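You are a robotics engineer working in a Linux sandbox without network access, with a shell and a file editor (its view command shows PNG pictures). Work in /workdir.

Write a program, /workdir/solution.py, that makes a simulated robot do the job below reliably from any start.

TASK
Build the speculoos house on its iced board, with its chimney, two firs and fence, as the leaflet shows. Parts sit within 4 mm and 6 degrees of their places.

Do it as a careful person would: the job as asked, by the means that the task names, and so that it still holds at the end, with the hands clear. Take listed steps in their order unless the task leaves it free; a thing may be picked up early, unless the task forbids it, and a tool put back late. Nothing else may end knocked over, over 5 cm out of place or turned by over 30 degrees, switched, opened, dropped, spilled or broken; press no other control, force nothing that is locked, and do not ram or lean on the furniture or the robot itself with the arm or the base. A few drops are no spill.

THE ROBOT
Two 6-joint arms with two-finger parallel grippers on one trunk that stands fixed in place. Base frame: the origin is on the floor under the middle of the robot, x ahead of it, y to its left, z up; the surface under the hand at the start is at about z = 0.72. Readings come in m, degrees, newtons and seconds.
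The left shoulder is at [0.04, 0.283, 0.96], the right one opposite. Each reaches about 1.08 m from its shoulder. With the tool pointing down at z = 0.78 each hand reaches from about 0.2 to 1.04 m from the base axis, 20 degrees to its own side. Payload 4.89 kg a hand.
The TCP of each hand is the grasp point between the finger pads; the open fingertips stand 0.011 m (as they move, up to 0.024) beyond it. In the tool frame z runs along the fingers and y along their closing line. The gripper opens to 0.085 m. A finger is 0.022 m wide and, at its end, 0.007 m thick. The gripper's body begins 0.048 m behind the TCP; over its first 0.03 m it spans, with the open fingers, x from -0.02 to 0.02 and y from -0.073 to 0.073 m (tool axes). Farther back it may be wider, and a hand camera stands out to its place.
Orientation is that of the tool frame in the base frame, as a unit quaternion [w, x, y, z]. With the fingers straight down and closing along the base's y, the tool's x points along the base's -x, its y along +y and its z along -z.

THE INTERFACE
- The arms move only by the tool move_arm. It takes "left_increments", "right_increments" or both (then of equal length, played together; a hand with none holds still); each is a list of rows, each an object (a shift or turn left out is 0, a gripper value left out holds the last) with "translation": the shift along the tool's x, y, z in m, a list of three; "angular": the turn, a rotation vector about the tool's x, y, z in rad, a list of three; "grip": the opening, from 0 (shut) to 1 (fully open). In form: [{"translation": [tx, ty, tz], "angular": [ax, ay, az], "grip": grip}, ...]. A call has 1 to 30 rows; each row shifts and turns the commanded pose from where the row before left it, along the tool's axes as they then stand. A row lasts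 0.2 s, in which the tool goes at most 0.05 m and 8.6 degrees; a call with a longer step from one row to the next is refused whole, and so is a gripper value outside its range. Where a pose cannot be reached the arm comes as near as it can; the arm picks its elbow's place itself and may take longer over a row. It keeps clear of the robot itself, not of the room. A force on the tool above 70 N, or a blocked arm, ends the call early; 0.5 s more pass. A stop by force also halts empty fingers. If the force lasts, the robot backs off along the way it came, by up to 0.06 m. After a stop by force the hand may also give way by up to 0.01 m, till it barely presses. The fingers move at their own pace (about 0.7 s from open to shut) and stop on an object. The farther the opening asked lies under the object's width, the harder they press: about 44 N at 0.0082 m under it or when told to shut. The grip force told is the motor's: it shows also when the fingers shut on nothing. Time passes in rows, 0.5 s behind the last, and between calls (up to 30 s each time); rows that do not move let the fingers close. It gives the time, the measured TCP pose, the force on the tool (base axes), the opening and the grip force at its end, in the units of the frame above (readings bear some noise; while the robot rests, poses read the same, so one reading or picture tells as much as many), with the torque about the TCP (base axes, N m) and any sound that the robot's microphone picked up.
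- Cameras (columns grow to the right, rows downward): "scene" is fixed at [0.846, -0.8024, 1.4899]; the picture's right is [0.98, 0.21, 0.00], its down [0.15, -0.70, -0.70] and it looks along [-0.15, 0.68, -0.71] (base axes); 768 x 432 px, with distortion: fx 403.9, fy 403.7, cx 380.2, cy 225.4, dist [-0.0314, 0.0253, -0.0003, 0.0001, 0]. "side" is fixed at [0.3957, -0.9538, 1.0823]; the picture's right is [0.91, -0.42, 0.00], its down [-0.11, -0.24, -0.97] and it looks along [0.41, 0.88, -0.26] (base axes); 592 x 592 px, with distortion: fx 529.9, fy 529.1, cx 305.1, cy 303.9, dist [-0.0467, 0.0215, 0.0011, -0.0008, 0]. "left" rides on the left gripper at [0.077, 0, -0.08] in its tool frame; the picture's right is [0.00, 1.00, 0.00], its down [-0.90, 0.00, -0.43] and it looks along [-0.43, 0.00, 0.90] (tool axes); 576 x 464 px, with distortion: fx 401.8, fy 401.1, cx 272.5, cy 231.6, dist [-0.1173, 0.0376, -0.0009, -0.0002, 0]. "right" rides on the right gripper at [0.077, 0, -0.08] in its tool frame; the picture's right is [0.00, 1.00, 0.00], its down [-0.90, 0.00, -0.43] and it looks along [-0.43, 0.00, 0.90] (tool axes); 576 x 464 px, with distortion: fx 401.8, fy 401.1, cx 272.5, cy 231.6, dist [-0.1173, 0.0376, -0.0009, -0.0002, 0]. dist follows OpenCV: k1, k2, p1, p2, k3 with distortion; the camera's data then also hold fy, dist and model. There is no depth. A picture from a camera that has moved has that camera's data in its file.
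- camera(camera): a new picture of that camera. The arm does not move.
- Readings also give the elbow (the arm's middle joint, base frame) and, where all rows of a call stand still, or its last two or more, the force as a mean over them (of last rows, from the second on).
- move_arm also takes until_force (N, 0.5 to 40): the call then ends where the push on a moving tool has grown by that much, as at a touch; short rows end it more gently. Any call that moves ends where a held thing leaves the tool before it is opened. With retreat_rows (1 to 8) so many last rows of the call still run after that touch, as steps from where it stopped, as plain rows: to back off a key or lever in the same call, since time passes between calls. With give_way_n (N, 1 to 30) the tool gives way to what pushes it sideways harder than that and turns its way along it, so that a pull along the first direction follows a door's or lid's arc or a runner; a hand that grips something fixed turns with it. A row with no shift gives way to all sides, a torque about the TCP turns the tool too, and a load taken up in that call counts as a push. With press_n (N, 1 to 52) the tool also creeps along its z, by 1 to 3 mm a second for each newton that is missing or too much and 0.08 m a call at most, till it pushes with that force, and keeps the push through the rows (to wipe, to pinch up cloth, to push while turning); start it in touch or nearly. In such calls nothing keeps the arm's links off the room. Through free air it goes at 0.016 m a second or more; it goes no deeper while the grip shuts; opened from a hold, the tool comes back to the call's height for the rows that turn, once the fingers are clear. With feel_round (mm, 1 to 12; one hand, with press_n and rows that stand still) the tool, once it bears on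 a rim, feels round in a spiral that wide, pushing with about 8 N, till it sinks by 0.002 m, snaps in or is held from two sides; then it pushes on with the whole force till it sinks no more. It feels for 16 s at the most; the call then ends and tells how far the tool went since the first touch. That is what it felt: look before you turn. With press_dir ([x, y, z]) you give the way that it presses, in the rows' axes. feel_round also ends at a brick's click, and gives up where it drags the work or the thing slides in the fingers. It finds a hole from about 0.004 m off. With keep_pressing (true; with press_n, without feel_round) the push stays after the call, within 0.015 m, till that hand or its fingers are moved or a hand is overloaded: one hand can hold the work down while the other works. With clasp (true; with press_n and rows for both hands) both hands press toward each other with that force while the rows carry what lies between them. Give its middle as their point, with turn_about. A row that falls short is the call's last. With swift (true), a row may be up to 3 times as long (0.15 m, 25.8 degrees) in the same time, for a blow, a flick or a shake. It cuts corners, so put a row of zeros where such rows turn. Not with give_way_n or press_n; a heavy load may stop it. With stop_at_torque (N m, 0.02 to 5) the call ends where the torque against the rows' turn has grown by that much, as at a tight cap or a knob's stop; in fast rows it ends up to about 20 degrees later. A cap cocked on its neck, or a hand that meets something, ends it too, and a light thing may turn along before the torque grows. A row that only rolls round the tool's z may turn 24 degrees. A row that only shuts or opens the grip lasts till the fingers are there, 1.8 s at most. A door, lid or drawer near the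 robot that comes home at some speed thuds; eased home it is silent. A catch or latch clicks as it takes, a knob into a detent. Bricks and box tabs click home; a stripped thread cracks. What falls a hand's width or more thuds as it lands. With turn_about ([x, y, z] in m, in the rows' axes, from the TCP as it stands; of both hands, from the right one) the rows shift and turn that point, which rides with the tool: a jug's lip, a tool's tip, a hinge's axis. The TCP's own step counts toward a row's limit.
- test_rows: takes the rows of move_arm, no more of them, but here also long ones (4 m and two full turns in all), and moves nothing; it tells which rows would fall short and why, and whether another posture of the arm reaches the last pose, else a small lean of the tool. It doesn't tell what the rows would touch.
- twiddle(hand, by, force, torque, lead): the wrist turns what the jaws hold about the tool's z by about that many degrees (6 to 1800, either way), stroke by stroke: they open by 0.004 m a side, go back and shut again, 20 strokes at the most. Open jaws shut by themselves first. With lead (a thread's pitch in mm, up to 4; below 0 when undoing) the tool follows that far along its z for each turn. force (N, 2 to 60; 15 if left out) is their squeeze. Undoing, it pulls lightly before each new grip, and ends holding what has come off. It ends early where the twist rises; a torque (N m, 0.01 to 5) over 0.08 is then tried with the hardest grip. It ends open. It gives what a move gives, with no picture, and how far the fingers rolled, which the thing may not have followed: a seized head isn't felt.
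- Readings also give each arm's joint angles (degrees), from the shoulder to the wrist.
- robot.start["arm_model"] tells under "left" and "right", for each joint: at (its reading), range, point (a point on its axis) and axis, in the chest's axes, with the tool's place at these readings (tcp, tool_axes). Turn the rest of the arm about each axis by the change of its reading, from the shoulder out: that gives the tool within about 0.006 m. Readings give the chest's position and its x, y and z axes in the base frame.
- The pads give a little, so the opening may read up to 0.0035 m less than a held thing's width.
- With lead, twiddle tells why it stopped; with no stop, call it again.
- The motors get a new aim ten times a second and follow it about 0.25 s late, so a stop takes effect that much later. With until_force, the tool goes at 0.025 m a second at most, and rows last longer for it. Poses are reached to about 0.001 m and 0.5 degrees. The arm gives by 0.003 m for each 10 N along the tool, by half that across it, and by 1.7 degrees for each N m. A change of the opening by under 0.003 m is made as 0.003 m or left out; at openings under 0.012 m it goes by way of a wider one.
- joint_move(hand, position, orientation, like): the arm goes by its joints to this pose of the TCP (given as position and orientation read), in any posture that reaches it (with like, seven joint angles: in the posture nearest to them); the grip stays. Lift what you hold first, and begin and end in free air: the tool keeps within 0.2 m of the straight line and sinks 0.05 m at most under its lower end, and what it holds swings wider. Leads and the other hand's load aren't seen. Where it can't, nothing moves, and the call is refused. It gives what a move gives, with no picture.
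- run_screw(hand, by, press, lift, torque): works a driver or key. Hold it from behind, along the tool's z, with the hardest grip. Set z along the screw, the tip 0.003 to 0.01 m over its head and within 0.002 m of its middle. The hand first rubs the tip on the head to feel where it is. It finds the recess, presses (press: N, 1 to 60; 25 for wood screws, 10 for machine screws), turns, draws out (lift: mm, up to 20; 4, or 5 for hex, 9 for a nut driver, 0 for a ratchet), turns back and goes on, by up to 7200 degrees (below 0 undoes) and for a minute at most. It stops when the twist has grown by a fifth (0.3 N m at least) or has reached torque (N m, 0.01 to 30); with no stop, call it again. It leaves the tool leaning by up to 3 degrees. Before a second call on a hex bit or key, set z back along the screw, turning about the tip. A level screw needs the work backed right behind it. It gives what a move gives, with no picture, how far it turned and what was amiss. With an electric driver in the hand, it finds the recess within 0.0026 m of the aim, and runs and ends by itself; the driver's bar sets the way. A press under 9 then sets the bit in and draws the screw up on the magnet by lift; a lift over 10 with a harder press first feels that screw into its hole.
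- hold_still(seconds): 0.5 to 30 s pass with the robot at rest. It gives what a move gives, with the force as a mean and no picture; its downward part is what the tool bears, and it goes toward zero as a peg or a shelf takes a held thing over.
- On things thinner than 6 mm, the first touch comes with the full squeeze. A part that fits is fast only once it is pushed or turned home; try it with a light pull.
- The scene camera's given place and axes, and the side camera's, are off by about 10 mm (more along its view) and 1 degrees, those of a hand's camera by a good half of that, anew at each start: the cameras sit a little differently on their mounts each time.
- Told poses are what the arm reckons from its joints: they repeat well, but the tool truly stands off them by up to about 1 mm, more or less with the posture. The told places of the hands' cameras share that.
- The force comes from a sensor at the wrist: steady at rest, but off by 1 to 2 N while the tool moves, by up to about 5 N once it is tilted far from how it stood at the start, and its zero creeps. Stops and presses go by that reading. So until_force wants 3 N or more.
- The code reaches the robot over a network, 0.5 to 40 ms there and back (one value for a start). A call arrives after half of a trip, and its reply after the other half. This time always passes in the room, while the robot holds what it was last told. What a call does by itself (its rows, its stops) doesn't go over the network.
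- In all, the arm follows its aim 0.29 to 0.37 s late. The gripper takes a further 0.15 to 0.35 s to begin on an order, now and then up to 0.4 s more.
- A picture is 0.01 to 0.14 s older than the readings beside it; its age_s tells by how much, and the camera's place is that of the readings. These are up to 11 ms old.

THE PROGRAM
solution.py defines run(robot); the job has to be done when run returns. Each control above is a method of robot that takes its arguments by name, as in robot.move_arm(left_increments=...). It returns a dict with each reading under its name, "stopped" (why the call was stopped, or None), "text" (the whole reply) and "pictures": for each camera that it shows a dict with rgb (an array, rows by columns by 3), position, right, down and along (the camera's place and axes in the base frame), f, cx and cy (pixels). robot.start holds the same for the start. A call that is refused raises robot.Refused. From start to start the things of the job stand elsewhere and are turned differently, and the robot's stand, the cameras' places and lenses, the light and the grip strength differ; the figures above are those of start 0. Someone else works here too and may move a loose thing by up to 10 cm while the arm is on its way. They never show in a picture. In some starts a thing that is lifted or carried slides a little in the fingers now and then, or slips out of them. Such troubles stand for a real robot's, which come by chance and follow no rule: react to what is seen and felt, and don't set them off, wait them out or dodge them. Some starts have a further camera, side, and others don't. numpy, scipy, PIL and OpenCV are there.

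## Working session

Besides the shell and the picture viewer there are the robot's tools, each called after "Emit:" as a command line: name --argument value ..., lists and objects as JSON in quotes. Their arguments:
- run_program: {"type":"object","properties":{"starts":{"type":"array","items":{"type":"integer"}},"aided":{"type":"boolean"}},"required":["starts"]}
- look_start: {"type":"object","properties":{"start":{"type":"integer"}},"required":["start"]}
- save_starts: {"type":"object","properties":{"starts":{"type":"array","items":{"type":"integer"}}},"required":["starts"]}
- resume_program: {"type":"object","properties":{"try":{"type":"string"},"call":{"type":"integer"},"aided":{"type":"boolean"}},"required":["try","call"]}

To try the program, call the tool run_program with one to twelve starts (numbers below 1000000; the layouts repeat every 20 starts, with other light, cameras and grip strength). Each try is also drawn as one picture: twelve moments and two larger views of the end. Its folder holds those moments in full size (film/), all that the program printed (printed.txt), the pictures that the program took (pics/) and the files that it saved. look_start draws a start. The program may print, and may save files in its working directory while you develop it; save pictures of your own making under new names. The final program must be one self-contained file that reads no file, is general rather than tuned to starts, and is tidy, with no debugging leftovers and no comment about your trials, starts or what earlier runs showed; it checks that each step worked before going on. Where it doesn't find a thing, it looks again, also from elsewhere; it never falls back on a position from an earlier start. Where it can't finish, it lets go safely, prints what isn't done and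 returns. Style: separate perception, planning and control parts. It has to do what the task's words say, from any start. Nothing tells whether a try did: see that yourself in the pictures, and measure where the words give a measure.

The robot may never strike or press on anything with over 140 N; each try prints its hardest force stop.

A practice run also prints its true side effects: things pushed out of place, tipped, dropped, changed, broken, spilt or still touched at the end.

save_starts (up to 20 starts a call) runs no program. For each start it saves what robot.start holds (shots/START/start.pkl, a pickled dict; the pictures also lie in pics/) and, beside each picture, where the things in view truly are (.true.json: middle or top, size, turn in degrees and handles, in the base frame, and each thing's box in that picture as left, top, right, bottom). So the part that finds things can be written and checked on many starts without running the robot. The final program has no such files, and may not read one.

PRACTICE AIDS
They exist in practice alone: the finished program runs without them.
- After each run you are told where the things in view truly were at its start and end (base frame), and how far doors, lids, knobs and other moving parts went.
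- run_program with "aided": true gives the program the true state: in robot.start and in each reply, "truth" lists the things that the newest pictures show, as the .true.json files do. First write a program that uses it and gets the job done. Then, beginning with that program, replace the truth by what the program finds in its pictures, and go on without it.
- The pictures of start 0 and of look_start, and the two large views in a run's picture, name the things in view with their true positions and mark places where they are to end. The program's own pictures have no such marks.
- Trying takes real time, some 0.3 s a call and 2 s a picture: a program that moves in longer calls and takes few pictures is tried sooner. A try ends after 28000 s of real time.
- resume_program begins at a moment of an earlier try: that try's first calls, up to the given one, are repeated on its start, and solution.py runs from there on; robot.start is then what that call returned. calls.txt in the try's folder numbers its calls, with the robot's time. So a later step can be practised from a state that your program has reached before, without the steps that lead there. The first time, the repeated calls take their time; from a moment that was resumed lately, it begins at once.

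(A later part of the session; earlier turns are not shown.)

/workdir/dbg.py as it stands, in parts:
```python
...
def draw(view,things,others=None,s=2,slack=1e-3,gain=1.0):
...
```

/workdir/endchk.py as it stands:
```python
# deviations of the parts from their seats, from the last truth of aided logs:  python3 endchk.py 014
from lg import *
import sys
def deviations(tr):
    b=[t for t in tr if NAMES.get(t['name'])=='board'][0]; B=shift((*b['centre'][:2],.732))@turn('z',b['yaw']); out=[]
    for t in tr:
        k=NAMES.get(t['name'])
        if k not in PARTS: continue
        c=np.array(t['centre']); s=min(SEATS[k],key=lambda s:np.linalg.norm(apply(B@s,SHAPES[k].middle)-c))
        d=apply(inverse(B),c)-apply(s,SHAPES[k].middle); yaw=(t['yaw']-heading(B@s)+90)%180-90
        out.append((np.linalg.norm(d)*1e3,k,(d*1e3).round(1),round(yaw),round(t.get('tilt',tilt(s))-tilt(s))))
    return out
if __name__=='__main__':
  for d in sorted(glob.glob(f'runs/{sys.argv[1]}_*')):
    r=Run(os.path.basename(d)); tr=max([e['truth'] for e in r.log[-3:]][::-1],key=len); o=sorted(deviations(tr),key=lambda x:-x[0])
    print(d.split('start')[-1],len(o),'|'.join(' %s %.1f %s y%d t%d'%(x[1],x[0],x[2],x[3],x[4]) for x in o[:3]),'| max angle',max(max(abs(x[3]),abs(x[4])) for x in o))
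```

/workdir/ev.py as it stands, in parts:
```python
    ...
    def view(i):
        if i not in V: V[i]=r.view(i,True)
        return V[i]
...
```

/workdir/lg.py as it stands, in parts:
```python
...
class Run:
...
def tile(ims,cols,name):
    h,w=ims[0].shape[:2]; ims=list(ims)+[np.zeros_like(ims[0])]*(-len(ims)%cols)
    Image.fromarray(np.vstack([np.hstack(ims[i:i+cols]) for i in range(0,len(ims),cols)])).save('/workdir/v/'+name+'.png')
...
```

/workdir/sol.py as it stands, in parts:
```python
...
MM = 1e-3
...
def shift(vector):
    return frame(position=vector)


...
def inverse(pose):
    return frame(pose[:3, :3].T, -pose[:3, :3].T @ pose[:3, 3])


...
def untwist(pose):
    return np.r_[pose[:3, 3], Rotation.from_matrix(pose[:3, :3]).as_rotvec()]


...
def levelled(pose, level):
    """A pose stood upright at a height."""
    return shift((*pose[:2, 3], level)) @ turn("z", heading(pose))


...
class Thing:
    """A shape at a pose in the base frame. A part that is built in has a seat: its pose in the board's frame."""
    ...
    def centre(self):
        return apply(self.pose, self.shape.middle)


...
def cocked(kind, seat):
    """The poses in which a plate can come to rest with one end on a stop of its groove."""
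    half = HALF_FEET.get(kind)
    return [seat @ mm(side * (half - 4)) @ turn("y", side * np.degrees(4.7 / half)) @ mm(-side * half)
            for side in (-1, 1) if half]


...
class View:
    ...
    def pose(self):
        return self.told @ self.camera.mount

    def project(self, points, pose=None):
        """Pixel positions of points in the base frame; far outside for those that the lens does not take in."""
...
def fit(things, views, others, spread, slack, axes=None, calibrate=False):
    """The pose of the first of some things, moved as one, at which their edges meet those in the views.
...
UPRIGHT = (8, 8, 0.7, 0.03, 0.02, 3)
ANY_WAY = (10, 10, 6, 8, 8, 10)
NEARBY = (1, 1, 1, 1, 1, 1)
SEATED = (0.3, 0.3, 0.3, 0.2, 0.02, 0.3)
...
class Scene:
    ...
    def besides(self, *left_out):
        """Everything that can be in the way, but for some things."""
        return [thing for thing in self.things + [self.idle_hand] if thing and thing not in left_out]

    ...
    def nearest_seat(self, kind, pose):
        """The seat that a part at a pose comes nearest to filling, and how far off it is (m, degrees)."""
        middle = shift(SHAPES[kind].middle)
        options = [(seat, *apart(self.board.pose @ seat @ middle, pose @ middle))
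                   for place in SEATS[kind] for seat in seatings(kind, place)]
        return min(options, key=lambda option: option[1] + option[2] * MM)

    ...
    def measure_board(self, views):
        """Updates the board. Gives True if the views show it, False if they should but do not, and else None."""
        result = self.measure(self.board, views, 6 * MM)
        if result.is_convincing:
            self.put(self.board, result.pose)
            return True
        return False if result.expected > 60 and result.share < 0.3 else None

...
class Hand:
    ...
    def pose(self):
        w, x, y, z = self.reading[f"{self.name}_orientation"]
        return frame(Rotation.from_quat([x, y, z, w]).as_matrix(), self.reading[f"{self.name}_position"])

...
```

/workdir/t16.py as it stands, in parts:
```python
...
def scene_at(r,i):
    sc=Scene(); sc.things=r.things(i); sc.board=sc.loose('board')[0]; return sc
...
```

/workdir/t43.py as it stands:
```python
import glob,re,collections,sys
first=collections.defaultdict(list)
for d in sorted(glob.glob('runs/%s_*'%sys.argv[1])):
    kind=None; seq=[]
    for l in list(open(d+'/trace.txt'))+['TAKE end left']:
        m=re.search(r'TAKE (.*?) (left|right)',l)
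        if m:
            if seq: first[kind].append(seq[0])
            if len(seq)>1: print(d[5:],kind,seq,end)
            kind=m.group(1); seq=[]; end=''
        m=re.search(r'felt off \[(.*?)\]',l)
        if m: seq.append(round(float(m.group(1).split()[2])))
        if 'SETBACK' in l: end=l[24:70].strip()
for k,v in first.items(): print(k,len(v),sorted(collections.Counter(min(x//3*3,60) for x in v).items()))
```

Emit:
run_program --starts '[161,171,180,181,182,183,184,185,186,187,188,189]' --aided true

```text
start 161: the program ran to its end; ended at 1208 s after 795 calls; force stops 0; side effects: none; picture: runs/018_start161/film.png
truly, at the start (base frame, m): iced cake board middle [0.746, 0.063, 0.731], turned -93.0 degrees; door gable middle [0.781, 0.365, 0.791], turned -88.0 degrees; window gable middle [0.831, 0.367, 0.791], turned -88.0 degrees; biscuit side wall middle [0.731, 0.363, 0.767], turned -88.0 degrees; biscuit fence middle [0.624, 0.405, 0.749], turned -88.0 degrees; biscuit roof half middle [0.652, -0.31, 0.741], turned -90.0 degrees; forked fir half middle [0.718, -0.205, 0.766], turned -90.0 degrees; pointed fir half middle [0.818, -0.205, 0.773], turned -90.0 degrees; biscuit side wall middle [0.681, 0.361, 0.767], turned -88.0 degrees; biscuit fence middle [0.628, 0.313, 0.749], turned -88.0 degrees; biscuit roof half middle [0.782, -0.31, 0.741], turned -90.0 degrees; forked fir half middle [0.668, -0.205, 0.766], turned -90.0 degrees; pointed fir half middle [0.768, -0.205, 0.773], turned -90.0 degrees; biscuit chimney middle [0.627, -0.171, 0.751], turned 93.0 degrees; biscuit roof rack middle [0.718, -0.26, 0.731], turned -90.0 degrees; biscuit wall rack middle [0.726, 0.363, 0.731], turned -88.0 degrees
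truly, at the end (base frame, m): iced cake board middle [0.746, 0.063, 0.731], turned -93.0 degrees; door gable middle [0.734, 0.064, 0.794], turned 88.0 degrees; window gable middle [0.814, 0.06, 0.794], turned 87.0 degrees; biscuit side wall middle [0.775, 0.105, 0.77], turned 177.0 degrees; biscuit fence middle [0.67, 0.129, 0.752], turned 87.0 degrees; biscuit roof half middle [0.775, 0.104, 0.835], turned 87.0 degrees; forked fir half middle [0.77, -0.057, 0.769], turned -92.0 degrees; pointed fir half middle [0.752, 0.18, 0.776], turned 178.0 degrees; biscuit side wall middle [0.772, 0.019, 0.77], turned 177.0 degrees; biscuit fence middle [0.664, 0.005, 0.752], turned -93.0 degrees; biscuit roof half middle [0.772, 0.02, 0.835], turned -93.0 degrees; forked fir half middle [0.752, 0.18, 0.769], turned -93.0 degrees; pointed fir half middle [0.77, -0.057, 0.776], turned 178.0 degrees; biscuit chimney middle [0.775, 0.062, 0.873], turned 87.0 degrees

cpu 45 s, robot 1208 s, 97 pictures

start 171: the program ran to its end; ended at 1089 s after 724 calls; force stops 0; side effects: none; picture: runs/018_start171/film.png
truly, at the start (base frame, m): iced cake board middle [0.782, -0.09, 0.731], turned -99.0 degrees; door gable middle [0.823, 0.222, 0.791], turned -85.0 degrees; window gable middle [0.873, 0.227, 0.791], turned -85.0 degrees; biscuit side wall middle [0.773, 0.217, 0.767], turned -85.0 degrees; biscuit fence middle [0.664, 0.253, 0.749], turned -85.0 degrees; biscuit roof half middle [0.603, -0.451, 0.739], turned 120.0 degrees; forked fir half middle [0.772, -0.34, 0.766], turned -90.0 degrees; pointed fir half middle [0.872, -0.34, 0.773], turned -90.0 degrees; biscuit side wall middle [0.723, 0.213, 0.767], turned -85.0 degrees; biscuit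 fence middle [0.673, 0.162, 0.749], turned -85.0 degrees; biscuit roof half middle [0.753, -0.484, 0.741], turned 96.0 degrees; forked fir half middle [0.722, -0.34, 0.766], turned -90.0 degrees; pointed fir half middle [0.822, -0.34, 0.773], turned -90.0 degrees; biscuit chimney middle [0.657, -0.306, 0.751], turned -113.0 degrees; biscuit roof rack middle [0.772, -0.395, 0.731], turned -90.0 degrees; red napkin middle [0.748, -0.622, 0.736], its own corners [[0.732, -0.558, 0.722], [0.689, -0.654, 0.74], [0.731, -0.761, 0.716], [0.844, -0.6, 0.721]], 32% lying open
truly, at the end (base frame, m): iced cake board middle [0.783, -0.09, 0.731], turned -99.0 degrees; door gable middle [0.771, -0.088, 0.794], turned -99.0 degrees; window gable middle [0.85, -0.1, 0.794], turned -99.0 degrees; biscuit side wall middle [0.818, -0.052, 0.77], turned -9.0 degrees; biscuit fence middle [0.696, -0.139, 0.752], turned -99.0 degrees; biscuit roof half middle [0.818, -0.053, 0.835], turned 81.0 degrees; forked fir half middle [0.8, 0.027, 0.769], turned 82.0 degrees; pointed fir half middle [0.8, 0.027, 0.776], turned -9.0 degrees; biscuit side wall middle [0.804, -0.137, 0.77], turned 171.0 degrees; biscuit fence middle [0.715, -0.017, 0.752], turned -99.0 degrees; biscuit roof half middle [0.803, -0.136, 0.835], turned -99.0 degrees; forked fir half middle [0.794, -0.21, 0.769], turned 81.0 degrees; pointed fir half middle [0.794, -0.211, 0.776], turned -9.0 degrees; biscuit chimney middle [0.811, -0.094, 0.873], turned -99.0 degrees

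cpu 45 s, robot 1089 s, 98 pictures

start 180: the program ran to its end; ended at 989 s after 676 calls; force stops 0; side effects: none; picture: runs/018_start180/film.png
truly, at the start (base frame, m): iced cake board middle [0.696, -0.039, 0.731], turned 90.0 degrees; door gable middle [0.83, 0.261, 0.791], turned -88.0 degrees; window gable middle [0.88, 0.262, 0.791], turned -88.0 degrees; biscuit side wall middle [0.78, 0.259, 0.767], turned -88.0 degrees; biscuit fence middle [0.673, 0.3, 0.749], turned -88.0 degrees; biscuit roof half middle [0.707, -0.395, 0.741], turned -90.0 degrees; forked fir half middle [0.772, -0.29, 0.766], turned -90.0 degrees; pointed fir half middle [0.872, -0.29, 0.773], turned -90.0 degrees; biscuit side wall middle [0.73, 0.257, 0.767], turned -88.0 degrees; biscuit fence middle [0.677, 0.209, 0.749], turned -88.0 degrees; biscuit roof half middle [0.894, -0.41, 0.741], turned -34.0 degrees; forked fir half middle [0.722, -0.29, 0.766], turned -90.0 degrees; pointed fir half middle [0.822, -0.29, 0.773], turned -90.0 degrees; biscuit chimney middle [0.609, -0.392, 0.742], turned -52.0 degrees; biscuit roof rack middle [0.772, -0.345, 0.731], turned -90.0 degrees; biscuit wall rack middle [0.775, 0.258, 0.731], turned -88.0 degrees
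truly, at the end (base frame, m): iced cake board middle [0.697, -0.039, 0.731], turned 90.0 degrees; door gable middle [0.709, -0.039, 0.794], turned -90.0 degrees; window gable middle [0.629, -0.039, 0.794], turned -90.0 degrees; biscuit side wall middle [0.669, 0.004, 0.77], turned 0.0 degrees; biscuit fence middle [0.775, -0.1, 0.756], turned -90.0 degrees; biscuit roof half middle [0.669, 0.003, 0.835], turned 90.0 degrees; forked fir half middle [0.696, -0.157, 0.769], turned 90.0 degrees; pointed fir half middle [0.696, -0.157, 0.776], turned 0.0 degrees; biscuit side wall middle [0.669, -0.082, 0.77], turned 0.0 degrees; biscuit fence middle [0.775, 0.023, 0.752], turned -90.0 degrees; biscuit roof half middle [0.669, -0.081, 0.835], turned -90.0 degrees; forked fir half middle [0.667, 0.079, 0.769], turned 90.0 degrees; pointed fir half middle [0.667, 0.08, 0.776], turned 0.0 degrees; biscuit chimney middle [0.668, -0.039, 0.873], turned 90.0 degrees

cpu 44 s, robot 989 s, 97 pictures

start 181: the program ran to its end; ended at 1111 s after 744 calls; force stops 0; side effects: none; picture: runs/018_start181/film.png
truly, at the start (base frame, m): iced cake board middle [0.746, 0.063, 0.731], turned -93.0 degrees; door gable middle [0.781, 0.365, 0.791], turned -88.0 degrees; window gable middle [0.831, 0.367, 0.791], turned -88.0 degrees; biscuit side wall middle [0.731, 0.363, 0.767], turned -88.0 degrees; biscuit fence middle [0.624, 0.405, 0.749], turned -88.0 degrees; biscuit roof half middle [0.652, -0.31, 0.741], turned -90.0 degrees; forked fir half middle [0.718, -0.205, 0.766], turned -90.0 degrees; pointed fir half middle [0.818, -0.205, 0.773], turned -90.0 degrees; biscuit side wall middle [0.681, 0.361, 0.767], turned -88.0 degrees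; biscuit fence middle [0.628, 0.313, 0.749], turned -88.0 degrees; biscuit roof half middle [0.782, -0.31, 0.741], turned -90.0 degrees; forked fir half middle [0.668, -0.205, 0.766], turned -90.0 degrees; pointed fir half middle [0.768, -0.205, 0.773], turned -90.0 degrees; biscuit chimney middle [0.627, -0.171, 0.751], turned 93.0 degrees; biscuit wall rack middle [0.726, 0.363, 0.731], turned -88.0 degrees; biscuit roof rack middle [0.718, -0.26, 0.731], turned -90.0 degrees
truly, at the end (base frame, m): iced cake board middle [0.746, 0.063, 0.731], turned -93.0 degrees; door gable middle [0.734, 0.064, 0.794], turned 87.0 degrees; window gable middle [0.814, 0.06, 0.794], turned 87.0 degrees; biscuit side wall middle [0.776, 0.105, 0.771], turned 177.0 degrees; biscuit fence middle [0.671, 0.129, 0.752], turned 88.0 degrees; biscuit roof half middle [0.776, 0.104, 0.835], turned 87.0 degrees; forked fir half middle [0.77, -0.056, 0.769], turned -93.0 degrees; pointed fir half middle [0.752, 0.18, 0.776], turned 177.0 degrees; biscuit side wall middle [0.772, 0.019, 0.77], turned 178.0 degrees; biscuit fence middle [0.665, 0.005, 0.752], turned 87.0 degrees; biscuit roof half middle [0.773, 0.02, 0.835], turned -93.0 degrees; forked fir half middle [0.752, 0.18, 0.769], turned -93.0 degrees; pointed fir half middle [0.771, -0.057, 0.776], turned 178.0 degrees; biscuit chimney middle [0.774, 0.062, 0.873], turned 87.0 degrees

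cpu 47 s, robot 1111 s, 104 pictures

start 182: the program ran to its end; ended at 1103 s after 726 calls; force stops 0; side effects: none; picture: runs/018_start182/film.png
truly, at the start (base frame, m): iced cake board middle [0.707, -0.005, 0.731], turned -88.0 degrees; door gable middle [0.723, 0.313, 0.791], turned -89.0 degrees; window gable middle [0.773, 0.314, 0.791], turned -89.0 degrees; biscuit side wall middle [0.673, 0.312, 0.767], turned -89.0 degrees; biscuit fence middle [0.567, 0.356, 0.749], turned -89.0 degrees; biscuit roof half middle [0.581, -0.346, 0.741], turned 110.0 degrees; forked fir half middle [0.672, -0.24, 0.766], turned -90.0 degrees; pointed fir half middle [0.772, -0.24, 0.773], turned -90.0 degrees; biscuit side wall middle [0.623, 0.311, 0.767], turned -89.0 degrees; biscuit fence middle [0.569, 0.264, 0.749], turned -89.0 degrees; biscuit roof half middle [0.8, -0.365, 0.741], turned 60.0 degrees; forked fir half middle [0.622, -0.24, 0.766], turned -90.0 degrees; pointed fir half middle [0.722, -0.24, 0.773], turned -90.0 degrees; biscuit chimney middle [0.587, -0.246, 0.751], turned 177.0 degrees; biscuit roof rack middle [0.672, -0.295, 0.731], turned -90.0 degrees; biscuit wall rack middle [0.668, 0.312, 0.731], turned -89.0 degrees
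truly, at the end (base frame, m): iced cake board middle [0.707, -0.005, 0.731], turned -88.0 degrees; door gable middle [0.695, -0.006, 0.794], turned 92.0 degrees; window gable middle [0.775, -0.003, 0.794], turned 92.0 degrees; biscuit side wall middle [0.733, 0.039, 0.77], turned -179.0 degrees; biscuit fence middle [0.627, 0.054, 0.752], turned 91.0 degrees; biscuit roof half middle [0.734, 0.038, 0.835], turned 92.0 degrees; forked fir half middle [0.74, -0.121, 0.769], turned -88.0 degrees; pointed fir half middle [0.74, -0.122, 0.776], turned -178.0 degrees; biscuit side wall middle [0.736, -0.048, 0.771], turned -178.0 degrees; biscuit fence middle [0.631, -0.069, 0.752], turned -88.0 degrees; biscuit roof half middle [0.737, -0.047, 0.835], turned -88.0 degrees; forked fir half middle [0.703, 0.113, 0.769], turned -88.0 degrees; pointed fir half middle [0.703, 0.113, 0.776], turned -179.0 degrees; biscuit chimney middle [0.736, -0.004, 0.873], turned -88.0 degrees; yellow t-shirt middle [0.661, 0.555, 0.755], its own corners (two of the hem, then the upper outer ends) [[0.574, 0.534, 0.729], [0.655, 0.519, 0.722], [0.739, 0.484, 0.721], [0.62, 0.639, 0.727]], the middle of its top edge [0.746, 0.59, 0.731], 21% lying open; red napkin middle [0.648, -0.522, 0.736], its own corners [[0.632, -0.458, 0.722], [0.589, -0.554, 0.74], [0.631, -0.661, 0.716], [0.744, -0.5, 0.721]], 32% lying open

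cpu 46 s, robot 1103 s, 97 pictures

start 183: the program ran to its end; ended at 1030 s after 691 calls; force stops 0; side effects: none; picture: runs/018_start183/film.png
truly, at the start (base frame, m): iced cake board middle [0.609, 0.056, 0.731], turned 146.0 degrees; door gable middle [0.727, 0.35, 0.791], turned -90.0 degrees; window gable middle [0.777, 0.35, 0.791], turned -90.0 degrees; biscuit side wall middle [0.677, 0.35, 0.767], turned -90.0 degrees; biscuit fence middle [0.572, 0.396, 0.749], turned -90.0 degrees; biscuit roof half middle [0.518, -0.28, 0.74], turned 136.0 degrees; forked fir half middle [0.672, -0.19, 0.766], turned -90.0 degrees; pointed fir half middle [0.772, -0.19, 0.773], turned -90.0 degrees; biscuit side wall middle [0.627, 0.35, 0.767], turned -90.0 degrees; biscuit fence middle [0.572, 0.304, 0.749], turned -90.0 degrees; biscuit roof half middle [0.817, -0.31, 0.74], turned -70.0 degrees; forked fir half middle [0.622, -0.19, 0.766], turned -90.0 degrees; pointed fir half middle [0.722, -0.19, 0.773], turned -90.0 degrees; biscuit chimney middle [0.53, -0.171, 0.746], turned -20.0 degrees; biscuit roof rack middle [0.672, -0.245, 0.731], turned -90.0 degrees; biscuit wall rack middle [0.672, 0.35, 0.731], turned -90.0 degrees
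truly, at the end (base frame, m): iced cake board middle [0.609, 0.056, 0.731], turned 146.0 degrees; door gable middle [0.616, 0.066, 0.794], turned 146.0 degrees; window gable middle [0.572, 0.0, 0.794], turned 146.0 degrees; biscuit side wall middle [0.63, 0.01, 0.77], turned -124.0 degrees; biscuit fence middle [0.602, 0.156, 0.752], turned 146.0 degrees; biscuit roof half middle [0.559, 0.056, 0.835], turned 146.0 degrees; forked fir half middle [0.708, -0.01, 0.769], turned 146.0 degrees; pointed fir half middle [0.708, -0.01, 0.776], turned -124.0 degrees; biscuit side wall middle [0.559, 0.057, 0.77], turned -124.0 degrees; biscuit fence middle [0.705, 0.086, 0.752], turned 146.0 degrees; biscuit roof half middle [0.629, 0.009, 0.835], turned -34.0 degrees; forked fir half middle [0.495, 0.097, 0.769], turned 146.0 degrees; pointed fir half middle [0.495, 0.097, 0.776], turned -124.0 degrees; biscuit chimney middle [0.594, 0.033, 0.873], turned -34.0 degrees; yellow t-shirt middle [0.661, 0.605, 0.755], its own corners (two of the hem, then the upper outer ends) [[0.574, 0.584, 0.729], [0.655, 0.569, 0.722], [0.739, 0.534, 0.721], [0.62, 0.689, 0.727]], the middle of its top edge [0.746, 0.64, 0.731], 21% lying open; red napkin middle [0.648, -0.472, 0.736], its own corners [[0.632, -0.408, 0.722], [0.589, -0.504, 0.74], [0.631, -0.611, 0.716], [0.744, -0.45, 0.721]], 32% lying open

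cpu 43 s, robot 1030 s, 100 pictures

start 184: the program ran to its end; ended at 1117 s after 719 calls; force stops 0; side effects: none; picture: runs/018_start184/film.png
truly, at the start (base frame, m): iced cake board middle [0.603, -0.03, 0.731], turned 86.0 degrees; door gable middle [0.734, 0.268, 0.791], turned -89.0 degrees; window gable middle [0.784, 0.269, 0.791], turned -89.0 degrees; biscuit side wall middle [0.684, 0.267, 0.767], turned -89.0 degrees; biscuit fence middle [0.578, 0.31, 0.749], turned -89.0 degrees; biscuit roof half middle [0.617, -0.393, 0.741], turned -86.0 degrees; forked fir half middle [0.675, -0.284, 0.766], turned -86.0 degrees; pointed fir half middle [0.775, -0.278, 0.773], turned -86.0 degrees; biscuit side wall middle [0.634, 0.266, 0.767], turned -89.0 degrees; biscuit fence middle [0.58, 0.218, 0.749], turned -89.0 degrees; biscuit roof half middle [0.747, -0.385, 0.741], turned -86.0 degrees; forked fir half middle [0.625, -0.287, 0.766], turned -86.0 degrees; pointed fir half middle [0.725, -0.281, 0.773], turned -86.0 degrees; biscuit chimney middle [0.482, -0.322, 0.742], turned -47.0 degrees; biscuit wall rack middle [0.679, 0.267, 0.731], turned -89.0 degrees; biscuit roof rack middle [0.679, -0.339, 0.731], turned -86.0 degrees
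truly, at the end (base frame, m): iced cake board middle [0.603, -0.03, 0.731], turned 86.0 degrees; door gable middle [0.615, -0.031, 0.794], turned -93.0 degrees; window gable middle [0.535, -0.026, 0.794], turned -93.0 degrees; biscuit side wall middle [0.572, -0.072, 0.77], turned -3.0 degrees; biscuit fence middle [0.677, -0.097, 0.752], turned 87.0 degrees; biscuit roof half middle [0.572, -0.07, 0.835], turned -93.0 degrees; forked fir half middle [0.58, 0.09, 0.769], turned 86.0 degrees; pointed fir half middle [0.595, -0.148, 0.776], turned -4.0 degrees; biscuit side wall middle [0.577, 0.015, 0.77], turned -4.0 degrees; biscuit fence middle [0.684, 0.027, 0.752], turned -94.0 degrees; biscuit roof half middle [0.577, 0.014, 0.835], turned 87.0 degrees; forked fir half middle [0.595, -0.148, 0.769], turned 86.0 degrees; pointed fir half middle [0.58, 0.09, 0.776], turned -3.0 degrees; biscuit chimney middle [0.574, -0.028, 0.873], turned 87.0 degrees; yellow t-shirt middle [0.661, 0.505, 0.755], its own corners (two of the hem, then the upper outer ends) [[0.574, 0.484, 0.729], [0.655, 0.469, 0.722], [0.739, 0.434, 0.721], [0.62, 0.589, 0.727]], the middle of its top edge [0.746, 0.54, 0.731], 21% lying open

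cpu 47 s, robot 1117 s, 104 pictures

start 185: the program ran to its end; ended at 1270 s after 835 calls; force stops 0; side effects: none; picture: runs/018_start185/film.png
truly, at the start (base frame, m): iced cake board middle [0.577, -0.194, 0.731], turned 0.0 degrees; door gable middle [0.724, 0.167, 0.791], turned -90.0 degrees; window gable middle [0.774, 0.167, 0.791], turned -90.0 degrees; biscuit side wall middle [0.674, 0.167, 0.767], turned -90.0 degrees; biscuit fence middle [0.569, 0.212, 0.749], turned -90.0 degrees; biscuit roof half middle [0.546, -0.481, 0.741], turned -110.0 degrees; forked fir half middle [0.667, -0.379, 0.766], turned -91.0 degrees; pointed fir half middle [0.767, -0.381, 0.773], turned -91.0 degrees; biscuit side wall middle [0.624, 0.166, 0.767], turned -90.0 degrees; biscuit fence middle [0.569, 0.12, 0.749], turned -90.0 degrees; biscuit roof half middle [0.767, -0.491, 0.741], turned 5.0 degrees; forked fir half middle [0.617, -0.378, 0.766], turned -91.0 degrees; pointed fir half middle [0.717, -0.38, 0.773], turned -91.0 degrees; biscuit chimney middle [0.532, -0.361, 0.746], turned -14.0 degrees; biscuit roof rack middle [0.666, -0.434, 0.731], turned -91.0 degrees; biscuit wall rack middle [0.669, 0.167, 0.731], turned -90.0 degrees
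truly, at the end (base frame, m): iced cake board middle [0.577, -0.194, 0.731], turned 0.0 degrees; door gable middle [0.578, -0.207, 0.794], turned 0.0 degrees; window gable middle [0.577, -0.127, 0.794], turned 0.0 degrees; biscuit side wall middle [0.621, -0.167, 0.77], turned -90.0 degrees; biscuit fence middle [0.516, -0.273, 0.752], turned 1.0 degrees; biscuit roof half middle [0.536, -0.167, 0.835], turned -180.0 degrees; forked fir half middle [0.695, -0.163, 0.769], turned 1.0 degrees; pointed fir half middle [0.695, -0.164, 0.776], turned 91.0 degrees; biscuit side wall middle [0.535, -0.167, 0.77], turned -89.0 degrees; biscuit fence middle [0.641, -0.272, 0.752], turned -179.0 degrees; biscuit roof half middle [0.62, -0.166, 0.835], turned 0.0 degrees; forked fir half middle [0.459, -0.195, 0.769], turned 1.0 degrees; pointed fir half middle [0.46, -0.195, 0.776], turned -89.0 degrees; biscuit chimney middle [0.578, -0.167, 0.873], turned 0.0 degrees; yellow t-shirt middle [0.661, 0.405, 0.755], its own corners (two of the hem, then the upper outer ends) [[0.574, 0.384, 0.729], [0.654, 0.37, 0.722], [0.739, 0.334, 0.721], [0.62, 0.489, 0.727]], the middle of its top edge [0.745, 0.44, 0.731], 21% lying open

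cpu 58 s, robot 1270 s, 118 pictures

start 186: the program ran to its end; ended at 1281 s after 847 calls; force stops 0; side effects: none; picture: runs/018_start186/film.png
truly, at the start (base frame, m): iced cake board middle [0.721, -0.03, 0.731], turned -85.0 degrees; door gable middle [0.771, 0.265, 0.791], turned -86.0 degrees; window gable middle [0.82, 0.269, 0.791], turned -86.0 degrees; biscuit side wall middle [0.721, 0.261, 0.767], turned -86.0 degrees; biscuit fence middle [0.613, 0.299, 0.749], turned -86.0 degrees; biscuit roof half middle [0.599, -0.428, 0.741], turned 162.0 degrees; forked fir half middle [0.717, -0.306, 0.766], turned -91.0 degrees; pointed fir half middle [0.817, -0.308, 0.773], turned -91.0 degrees; biscuit side wall middle [0.671, 0.257, 0.767], turned -86.0 degrees; biscuit fence middle [0.62, 0.207, 0.749], turned -86.0 degrees; biscuit roof half middle [0.762, -0.422, 0.741], turned 12.0 degrees; forked fir half middle [0.667, -0.305, 0.766], turned -91.0 degrees; pointed fir half middle [0.767, -0.307, 0.773], turned -91.0 degrees; biscuit chimney middle [0.579, -0.29, 0.746], turned -38.0 degrees; biscuit roof rack middle [0.716, -0.361, 0.731], turned -91.0 degrees; biscuit wall rack middle [0.716, 0.261, 0.731], turned -86.0 degrees
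truly, at the end (base frame, m): iced cake board middle [0.721, -0.03, 0.731], turned -85.0 degrees; door gable middle [0.709, -0.032, 0.794], turned -85.0 degrees; window gable middle [0.789, -0.025, 0.794], turned -85.0 degrees; biscuit side wall middle [0.745, 0.014, 0.77], turned 5.0 degrees; biscuit fence middle [0.648, -0.099, 0.752], turned -86.0 degrees; biscuit roof half middle [0.752, -0.071, 0.835], turned -85.0 degrees; forked fir half middle [0.76, -0.146, 0.769], turned 94.0 degrees; pointed fir half middle [0.761, -0.146, 0.776], turned 4.0 degrees; biscuit side wall middle [0.753, -0.071, 0.771], turned 5.0 degrees; biscuit fence middle [0.638, 0.024, 0.752], turned -86.0 degrees; biscuit roof half middle [0.746, 0.013, 0.835], turned 95.0 degrees; forked fir half middle [0.711, 0.087, 0.769], turned 95.0 degrees; pointed fir half middle [0.711, 0.087, 0.776], turned 5.0 degrees; biscuit chimney middle [0.749, -0.029, 0.873], turned 95.0 degrees

cpu 51 s, robot 1281 s, 108 pictures

start 187: the program ran to its end; ended at 1044 s after 716 calls; force stops 0; side effects: none; picture: runs/018_start187/film.png
truly, at the start (base frame, m): iced cake board middle [0.753, 0.065, 0.731], turned -83.0 degrees; door gable middle [0.877, 0.35, 0.791], turned -90.0 degrees; window gable middle [0.927, 0.35, 0.791], turned -90.0 degrees; biscuit side wall middle [0.827, 0.35, 0.767], turned -90.0 degrees; biscuit fence middle [0.722, 0.396, 0.749], turned -90.0 degrees; biscuit roof half middle [0.755, -0.302, 0.741], turned -93.0 degrees; forked fir half middle [0.825, -0.201, 0.766], turned -93.0 degrees; pointed fir half middle [0.925, -0.205, 0.773], turned -93.0 degrees; biscuit side wall middle [0.777, 0.35, 0.767], turned -90.0 degrees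; biscuit fence middle [0.722, 0.304, 0.749], turned -90.0 degrees; biscuit roof half middle [0.885, -0.309, 0.741], turned -93.0 degrees; forked fir half middle [0.775, -0.198, 0.766], turned -93.0 degrees; pointed fir half middle [0.875, -0.203, 0.773], turned -93.0 degrees; biscuit chimney middle [0.739, -0.192, 0.751], turned 26.0 degrees; biscuit roof rack middle [0.823, -0.255, 0.731], turned -93.0 degrees; biscuit wall rack middle [0.822, 0.35, 0.731], turned -90.0 degrees
truly, at the end (base frame, m): iced cake board middle [0.753, 0.065, 0.731], turned -83.0 degrees; door gable middle [0.741, 0.063, 0.794], turned 97.0 degrees; window gable middle [0.82, 0.073, 0.794], turned 97.0 degrees; biscuit side wall middle [0.785, 0.026, 0.77], turned -173.0 degrees; biscuit fence middle [0.669, 0.117, 0.752], turned 97.0 degrees; biscuit roof half middle [0.776, 0.11, 0.835], turned 97.0 degrees; forked fir half middle [0.74, 0.182, 0.769], turned -83.0 degrees; pointed fir half middle [0.796, -0.049, 0.776], turned -173.0 degrees; biscuit side wall middle [0.775, 0.111, 0.77], turned -173.0 degrees; biscuit fence middle [0.683, -0.006, 0.752], turned 97.0 degrees; biscuit roof half middle [0.785, 0.026, 0.835], turned -83.0 degrees; forked fir half middle [0.797, -0.048, 0.769], turned -83.0 degrees; pointed fir half middle [0.74, 0.182, 0.776], turned -173.0 degrees; biscuit chimney middle [0.781, 0.068, 0.873], turned 97.0 degrees

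cpu 44 s, robot 1044 s, 97 pictures

start 188: the program ran to its end; ended at 1012 s after 661 calls; force stops 0; side effects: none; picture: runs/018_start188/film.png
truly, at the start (base frame, m): iced cake board middle [0.681, -0.099, 0.731], turned -90.0 degrees; door gable middle [0.724, 0.189, 0.791], turned -91.0 degrees; window gable middle [0.774, 0.187, 0.791], turned -91.0 degrees; biscuit side wall middle [0.674, 0.19, 0.767], turned -91.0 degrees; biscuit fence middle [0.57, 0.238, 0.749], turned -91.0 degrees; biscuit roof half middle [0.602, -0.47, 0.741], turned -82.0 degrees; forked fir half middle [0.671, -0.339, 0.766], turned -88.0 degrees; pointed fir half middle [0.771, -0.336, 0.773], turned -88.0 degrees; biscuit side wall middle [0.624, 0.191, 0.767], turned -91.0 degrees; biscuit fence middle [0.568, 0.146, 0.749], turned -91.0 degrees; biscuit roof half middle [0.79, -0.453, 0.741], turned -15.0 degrees; forked fir half middle [0.621, -0.341, 0.766], turned -88.0 degrees; pointed fir half middle [0.721, -0.337, 0.773], turned -88.0 degrees; biscuit chimney middle [0.573, -0.312, 0.751], turned 145.0 degrees; biscuit wall rack middle [0.669, 0.19, 0.731], turned -91.0 degrees; biscuit roof rack middle [0.673, -0.394, 0.731], turned -88.0 degrees
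truly, at the end (base frame, m): iced cake board middle [0.681, -0.099, 0.731], turned -90.0 degrees; door gable middle [0.668, -0.098, 0.794], turned -90.0 degrees; window gable middle [0.748, -0.098, 0.794], turned -90.0 degrees; biscuit side wall middle [0.707, -0.056, 0.771], turned 1.0 degrees; biscuit fence middle [0.603, -0.161, 0.752], turned -89.0 degrees; biscuit roof half middle [0.709, -0.056, 0.835], turned 90.0 degrees; forked fir half middle [0.711, -0.216, 0.769], turned 91.0 degrees; pointed fir half middle [0.712, -0.216, 0.776], turned 1.0 degrees; biscuit side wall middle [0.709, -0.14, 0.77], turned 0.0 degrees; biscuit fence middle [0.602, -0.037, 0.752], turned -90.0 degrees; biscuit roof half middle [0.708, -0.14, 0.835], turned -90.0 degrees; forked fir half middle [0.68, 0.019, 0.769], turned 90.0 degrees; pointed fir half middle [0.681, 0.019, 0.776], turned 0.0 degrees; biscuit chimney middle [0.709, -0.098, 0.873], turned -90.0 degrees; yellow t-shirt middle [0.661, 0.455, 0.755], its own corners (two of the hem, then the upper outer ends) [[0.574, 0.434, 0.729], [0.654, 0.42, 0.722], [0.739, 0.384, 0.721], [0.62, 0.539, 0.727]], the middle of its top edge [0.745, 0.49, 0.731], 21% lying open

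cpu 46 s, robot 1012 s, 99 pictures

start 189: the program ran to its end; ended at 1231 s after 812 calls; force stops 0; side effects: none; picture: runs/018_start189/film.png
truly, at the start (base frame, m): iced cake board middle [0.789, -0.002, 0.731], turned -88.0 degrees; door gable middle [0.825, 0.287, 0.791], turned -94.0 degrees; window gable middle [0.875, 0.284, 0.791], turned -94.0 degrees; biscuit side wall middle [0.776, 0.29, 0.767], turned -94.0 degrees; biscuit fence middle [0.674, 0.343, 0.749], turned -94.0 degrees; biscuit roof half middle [0.627, -0.367, 0.74], turned 118.0 degrees; forked fir half middle [0.772, -0.24, 0.766], turned -90.0 degrees; pointed fir half middle [0.872, -0.24, 0.773], turned -90.0 degrees; biscuit side wall middle [0.726, 0.294, 0.767], turned -94.0 degrees; biscuit fence middle [0.668, 0.252, 0.749], turned -94.0 degrees; biscuit roof half middle [0.837, -0.345, 0.741], turned -90.0 degrees; forked fir half middle [0.722, -0.24, 0.766], turned -90.0 degrees; pointed fir half middle [0.822, -0.24, 0.773], turned -90.0 degrees; biscuit chimney middle [0.669, -0.24, 0.751], turned -90.0 degrees; biscuit roof rack middle [0.772, -0.295, 0.731], turned -90.0 degrees; red napkin middle [0.748, -0.522, 0.736], its own corners [[0.732, -0.458, 0.722], [0.689, -0.554, 0.74], [0.731, -0.661, 0.716], [0.844, -0.5, 0.721]], 32% lying open
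truly, at the end (base frame, m): iced cake board middle [0.79, -0.002, 0.731], turned -88.0 degrees; door gable middle [0.778, -0.003, 0.794], turned -88.0 degrees; window gable middle [0.859, -0.001, 0.794], turned -89.0 degrees; biscuit side wall middle [0.82, -0.044, 0.771], turned -179.0 degrees; biscuit fence middle [0.709, 0.057, 0.752], turned 91.0 degrees; biscuit roof half middle [0.82, 0.04, 0.835], turned 91.0 degrees; forked fir half middle [0.824, -0.12, 0.769], turned -89.0 degrees; pointed fir half middle [0.824, -0.12, 0.776], turned -179.0 degrees; biscuit side wall middle [0.818, 0.041, 0.77], turned -179.0 degrees; biscuit fence middle [0.714, -0.066, 0.752], turned 92.0 degrees; biscuit roof half middle [0.82, -0.044, 0.835], turned -89.0 degrees; forked fir half middle [0.786, 0.115, 0.769], turned -88.0 degrees; pointed fir half middle [0.787, 0.115, 0.776], turned -179.0 degrees; biscuit chimney middle [0.817, -0.002, 0.873], turned -89.0 degrees

cpu 68 s, robot 1231 s, 120 pictures
```

```bash
cd /workdir; python3 endchk.py 018; grep -E "SETBACK|NOTE|!!" runs/018_*/trace.txt | cut -c10-170 | head -50; python3 t43.py 018
```

```text
161 13  roof 1.6 [-0.9 -1.2  0.5] y0 t0| side wall 1.4 [-0.5 -1.2 -0.5] y0 t0| fence 1.4 [ 0.1 -1.4  0. ] y0 t0 | max angle 1
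171 13  forked fir 1.5 [-0.2 -1.5  0. ] y1 t0| pointed fir 1.5 [-0.2 -1.5  0. ] y0 t0| roof 1.4 [ 0.7 -1.1  0.5] y0 t0 | max angle 1
180 13  fence 4.1 [ 1. -0.  4.] y0 t7| chimney 1.2 [0.  1.  0.7] y0 t0| forked fir 1.0 [0. 1. 0.] y0 t0 | max angle 7
181 13  pointed fir 1.4 [0.5 1.2 0. ] y1 t0| roof 1.3 [-0.   1.2  0.5] y0 t0| roof 1.1 [-0.9 -0.2  0.5] y0 t0 | max angle 1
182 13  roof 1.6 [1.5 0.5 0.5] y0 t0| forked fir 1.4 [-0.9 -1.1  0. ] y0 t0| chimney 1.2 [0.  1.  0.7] y0 t0 | max angle 1
183 13  side wall 1.7 [-0.1 -1.6 -0.5] y0 t0| side wall 1.4 [-1.  -0.9 -0.5] y0 t0| roof 1.4 [-1.3 -0.2  0.5] y0 t0 | max angle 0
184 13  forked fir 1.3 [0.1 1.3 0. ] y0 t0| pointed fir 1.3 [0.1 1.3 0. ] y1 t0| fence 1.3 [0.5 1.2 0. ] y0 t0 | max angle 1
185 13  fence 2.0 [ 2. -0.  0.] y1 t0| chimney 1.6 [ 1.  -1.   0.7] y0 t0| roof 1.5 [ 1.4 -0.   0.5] y0 t0 | max angle 1
186 13  roof 2.1 [ 2.  -0.7  0.5] y0 t0| chimney 1.6 [ 1.4 -0.   0.7] y0 t0| forked fir 1.6 [ 1.  -1.3  0. ] y-1 t0 | max angle 1
187 13  roof 1.5 [ 1.  -1.   0.5] y0 t0| forked fir 1.4 [0.3 1.4 0. ] y0 t0| pointed fir 1.4 [0.3 1.4 0. ] y0 t0 | max angle 0
188 13  side wall 2.1 [ 0.  -2.   0.5] y1 t0| side wall 2.1 [-2.  -0.  -0.5] y0 t0| roof 1.5 [-1.4 -0.   0.5] y0 t0 | max angle 1
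189 13  roof 3.5 [0.6 3.4 0.5] y-1 t0| side wall 1.9 [ 1.   1.5 -0.5] y-1 t0| window gable 1.7 [1.4 1.  0.3] y-1 t0 | max angle 1
start181/trace.txt:1006.9 SETBACK Setback the fence does not sit right
start184/trace.txt:1004.8 SETBACK Setback the fence does not sit right
start185/trace.txt: 803.1 NOTE found # pointed fir [77, 78, 79] [ 459.2 -179.4  769.7] y-91.5 t[-69.7   0.8] 685/849 err [-1. -0.  0.] tilt 110/110 yaw -2
start185/trace.txt: 803.1 SETBACK Setback the pointed fir does not sit right
start185/trace.txt: 912.9 NOTE found # pointed fir [87, 88, 89] [ 458.2 -216.   769.4] y-90.7 t[69.5  0.2] 699/889 err [ 0. -1.  0.] tilt 110/110 yaw 1
start185/trace.txt: 912.9 SETBACK Setback the pointed fir does not sit right
start186/trace.txt: 177.2 SETBACK Setback the door gable does not sit right
start186/trace.txt:1224.2 SETBACK Setback the fence does not sit right
start186/trace.txt:1253.1 SETBACK Setback the fence sits in its place after all
start189/trace.txt: 142.3 SETBACK Setback the door gable slipped out of the fingers
start189/trace.txt: 161.5 NOTE found # door gable [18, 19, 20] [826.3 288.  730.2] y-94.7 t[0. 0.] 584/661 err [0. 0. 1.] tilt 0/0 yaw -1
start189/trace.txt: 282.8 NOTE found # window gable [32, 33, 34] [874.9 284.4 730.8] y-94.3 t[  0.  -10.5] 780/820 err [1. 1. 1.] tilt 10/11 yaw -0
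start189/trace.txt: 282.8 SETBACK Setback the window gable was not where it had been
start189/trace.txt: 634.9    !! heard: thud
start189/trace.txt: 635.9 SETBACK Setback the roof slipped out of the fingers
start189/trace.txt: 653.7 NOTE found # roof [63, 64, 65] [ 837.9 -345.9  729.3] y-91.0 t[ 0. -0.] 866/921 err [-0.  0.  1.] tilt 0/0 yaw 0
018_start161 side wall [41, 41, 5] 
018_start171 side wall [40, 4] 
018_start182 pointed fir [31, 30, 3] 
door gable 13 [(3, 10), (9, 3)]
window gable 12 [(3, 10), (6, 2)]
side wall 24 [(0, 2), (3, 20), (39, 2)]
roof 24 [(0, 7), (3, 17)]
chimney 12 [(3, 8), (6, 4)]
forked fir 24 [(0, 3), (3, 20), (9, 1)]
pointed fir 26 [(0, 4), (3, 20), (6, 1), (30, 1)]
fence 26 [(0, 11), (3, 7), (9, 8)]
```

```bash
cd /workdir && sed -n '/TAKE fence/,$p' runs/018_start180/trace.txt | cut -c1-150
```

```text
 847.4 TAKE fence left [673.2 300.2 731.1] y-87.5 t[ 0. -0.] spot [18.  0. 30.] lean 0 w7
 856.6    measure fence [82] [-0.9 -0.2 -0.4] [ 0.   0.  -0.1] 148/188 err [-0.  1.  2.] tilt 0/0 yaw 0
 860.6    there True 0.97
 860.6    measure fence [82, 83] [ 0.1  0.6 -1.3] [-0.  -0.  -0.1] 292/323 err [1. 1. 0.] tilt 0/0 yaw 0
 868.6    tries 5.3 grip True 6.8 mm 5.3 N
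 870.2    TRUE in hand fence [-0.   0.3  0.8 -0.2]
 879.7    measure board [84] [ 0.4 -0.9 -1.1] [ 0.  -0.  -0.3] 124/124 
 883.1    measure board [85] [-0.1 -0.3  1.1] [ 0.   0.  -0.2] 287/456 
 883.1    held fence 85 [-0.1 -0.1 -0. ] [-0. -0. -0.] 72/80
 893.2    felt off [ 0.7 -1.3 11.2] stopped sq 5.0
 905.2    measure board [86, 87] [ 0.1 -0.  -1.1] [-0.  -0.   0.2] 252/253 
 905.2    measure fence [86, 87] [-1.7  0.5  2.2] [ 0.  -0.   0.1] 252/379 err [-0.  1. -2.] tilt 0/7 yaw -0
 905.2 PLACED
 905.2 TAKE fence left [676.8 208.4 729.6] y-88.7 t[ 0. -0.] spot [-18.   0.  32.] lean 0 w7
 912.2    measure fence [88] [-1.3  0.7  0.8] [0.  0.  0.7] 155/178 err [0. 1. 1.] tilt 0/0 yaw 0
 915.3    there True 0.76
 915.3    measure fence [88, 89] [ 0.5 -0.3 -1.1] [-0. -0.  0.] 281/340 err [0. 0. 0.] tilt 0/0 yaw 0
 924.3    tries 6.1 grip True 6.8 mm 6.1 N
 925.9    TRUE in hand fence [-0.4 -0.2  0.7 -0.2]
 930.9    measure board [90] [-0.6  0.2  0.3] [-0.   0.   0.2] 107/107 
 935.3    measure board [91] [ 0.7 -0.3  1.2] [ 0.  0. -0.] 188/268 
 935.3    held fence 91 [ 0.1 -0.2  0. ] [-0. -0. -0.] 66/69
 951.6    felt off [ 0.4 -0.9  9.3] stopped sq 6.0
 961.8    measure board [92, 93] [-0.6  0.3 -1.6] [-0. -0. -0.] 229/229 
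 961.8    measure fence [92, 93] [-0.2  0.1 -0.2] [-0.1 -0.  -0.1] 298/346 err [-0.  0. -1.] tilt 0/0 yaw -0
 961.8 PLACED
 961.8 INSPECT
 978.9    measure board [94, 95, 96] [-0.1 -0.4  0.3] [-0.  0.  0.] 849/871 
 978.9    measure pointed fir [94, 95, 96] [-0.8 -0.4  0.6] [ 0.1 -0.   0.1] 470/714 err [-0. -0.  0.] tilt 0/0 yaw -0
 978.9    review [94, 95, 96] missed [] seated 13
```

```bash
cd /workdir; cat > t44.py <<'EOF'
from t16 import *
import sys
r=Run(sys.argv[1]); kind=sys.argv[2]; near=np.array([float(a) for a in sys.argv[3].split(',')])
for grp in sys.argv[4:]:
    ids=[int(a) for a in grp.split(',')]; sc=scene_at(r,ids[-1]); sc.table=r.log[ids[-1]]['table']; views=[r.view(i) for i in ids]; sc.measure_board(views)
    part=min((t for t in sc.things if t.kind==kind),key=lambda t:np.linalg.norm(t.centre[:2]-near)); others=sc.besides(part)
    seat=sc.board.pose@sc.nearest_seat(kind,part.pose)[0]
    def rep(name,start,spread,reach):
        f=fit([Thing(kind,start)],views,others,spread,reach); s=untwist(inverse(seat@shift(part.shape.middle))@f.pose@shift(part.shape.middle)); print('  ',name,s[:3]*1e3,np.degrees(s[3:]),f.count,f.expected,'%.2f'%f.share); return f
    print(ids)
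    rep('nearby',part.pose,NEARBY,2*MM); rep('free',part.pose,ANY_WAY,8*MM); rep('upright',levelled(part.pose,seat[2,3]),UPRIGHT,8*MM); rep('seated',seat,SEATED,2*MM)
    fs=[rep('cocked',p,ANY_WAY,3*MM) for p in cocked(kind,seat)]
    if fs:
        best=Thing(kind,max(fs,key=lambda f:f.count).pose); ims=[]
        for v in views:
            u=v.project(best.centre).astype(int)*2; im=draw(v,[best],others,s=2); ims.append(np.pad(im,((600,600),(600,600),(0,0)))[u[1]+440:u[1]+760,u[0]+400:u[0]+800])
        tile(ims,len(ims),'a%d'%ids[0])
EOF
OMP_NUM_THREADS=1 python3 t44.py 018_start180 fence .775,-.1 86,87 94,95,96
```

```text
[86, 87]
   nearby [-0.9  0.4  4.4] [-0.6 -5.7 -0.2] 276 300 0.92
   free [-1.4  0.7  5.7] [-0.2 -6.6  0.1] 255 280 0.91
   upright [-1.6  0.5  2.1] [ 0.  -0.   0.2] 256 380 0.67
   seated [-0.6  0.3  0.4] [-0.1 -0.  -0. ] 226 357 0.63
   cocked [-1.5  0.7  5.8] [ 0.  -6.7  0.1] 250 280 0.89
   cocked [-1.3  0.6  5.7] [-0.1 -6.7  0.1] 247 277 0.89
[94, 95, 96]
   nearby [-0.9 -0.6  2.7] [-0.7 -4.2  0.9] 425 457 0.93
   free [-0.7 -0.8  3.3] [-1.8 -6.7  0.3] 424 457 0.93
   upright [-1.2 -0.3  1.5] [-0.  -0.   1.5] 367 459 0.80
   seated [-0.9 -0.1  0.3] [-0.  -0.   0.7] 350 456 0.77
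   cocked [-0.7 -0.8  3.4] [-2.  -6.8  0.3] 423 456 0.93
   cocked [-0.7 -0.9  3.4] [-2.2 -6.6  0.4] 422 456 0.93
```

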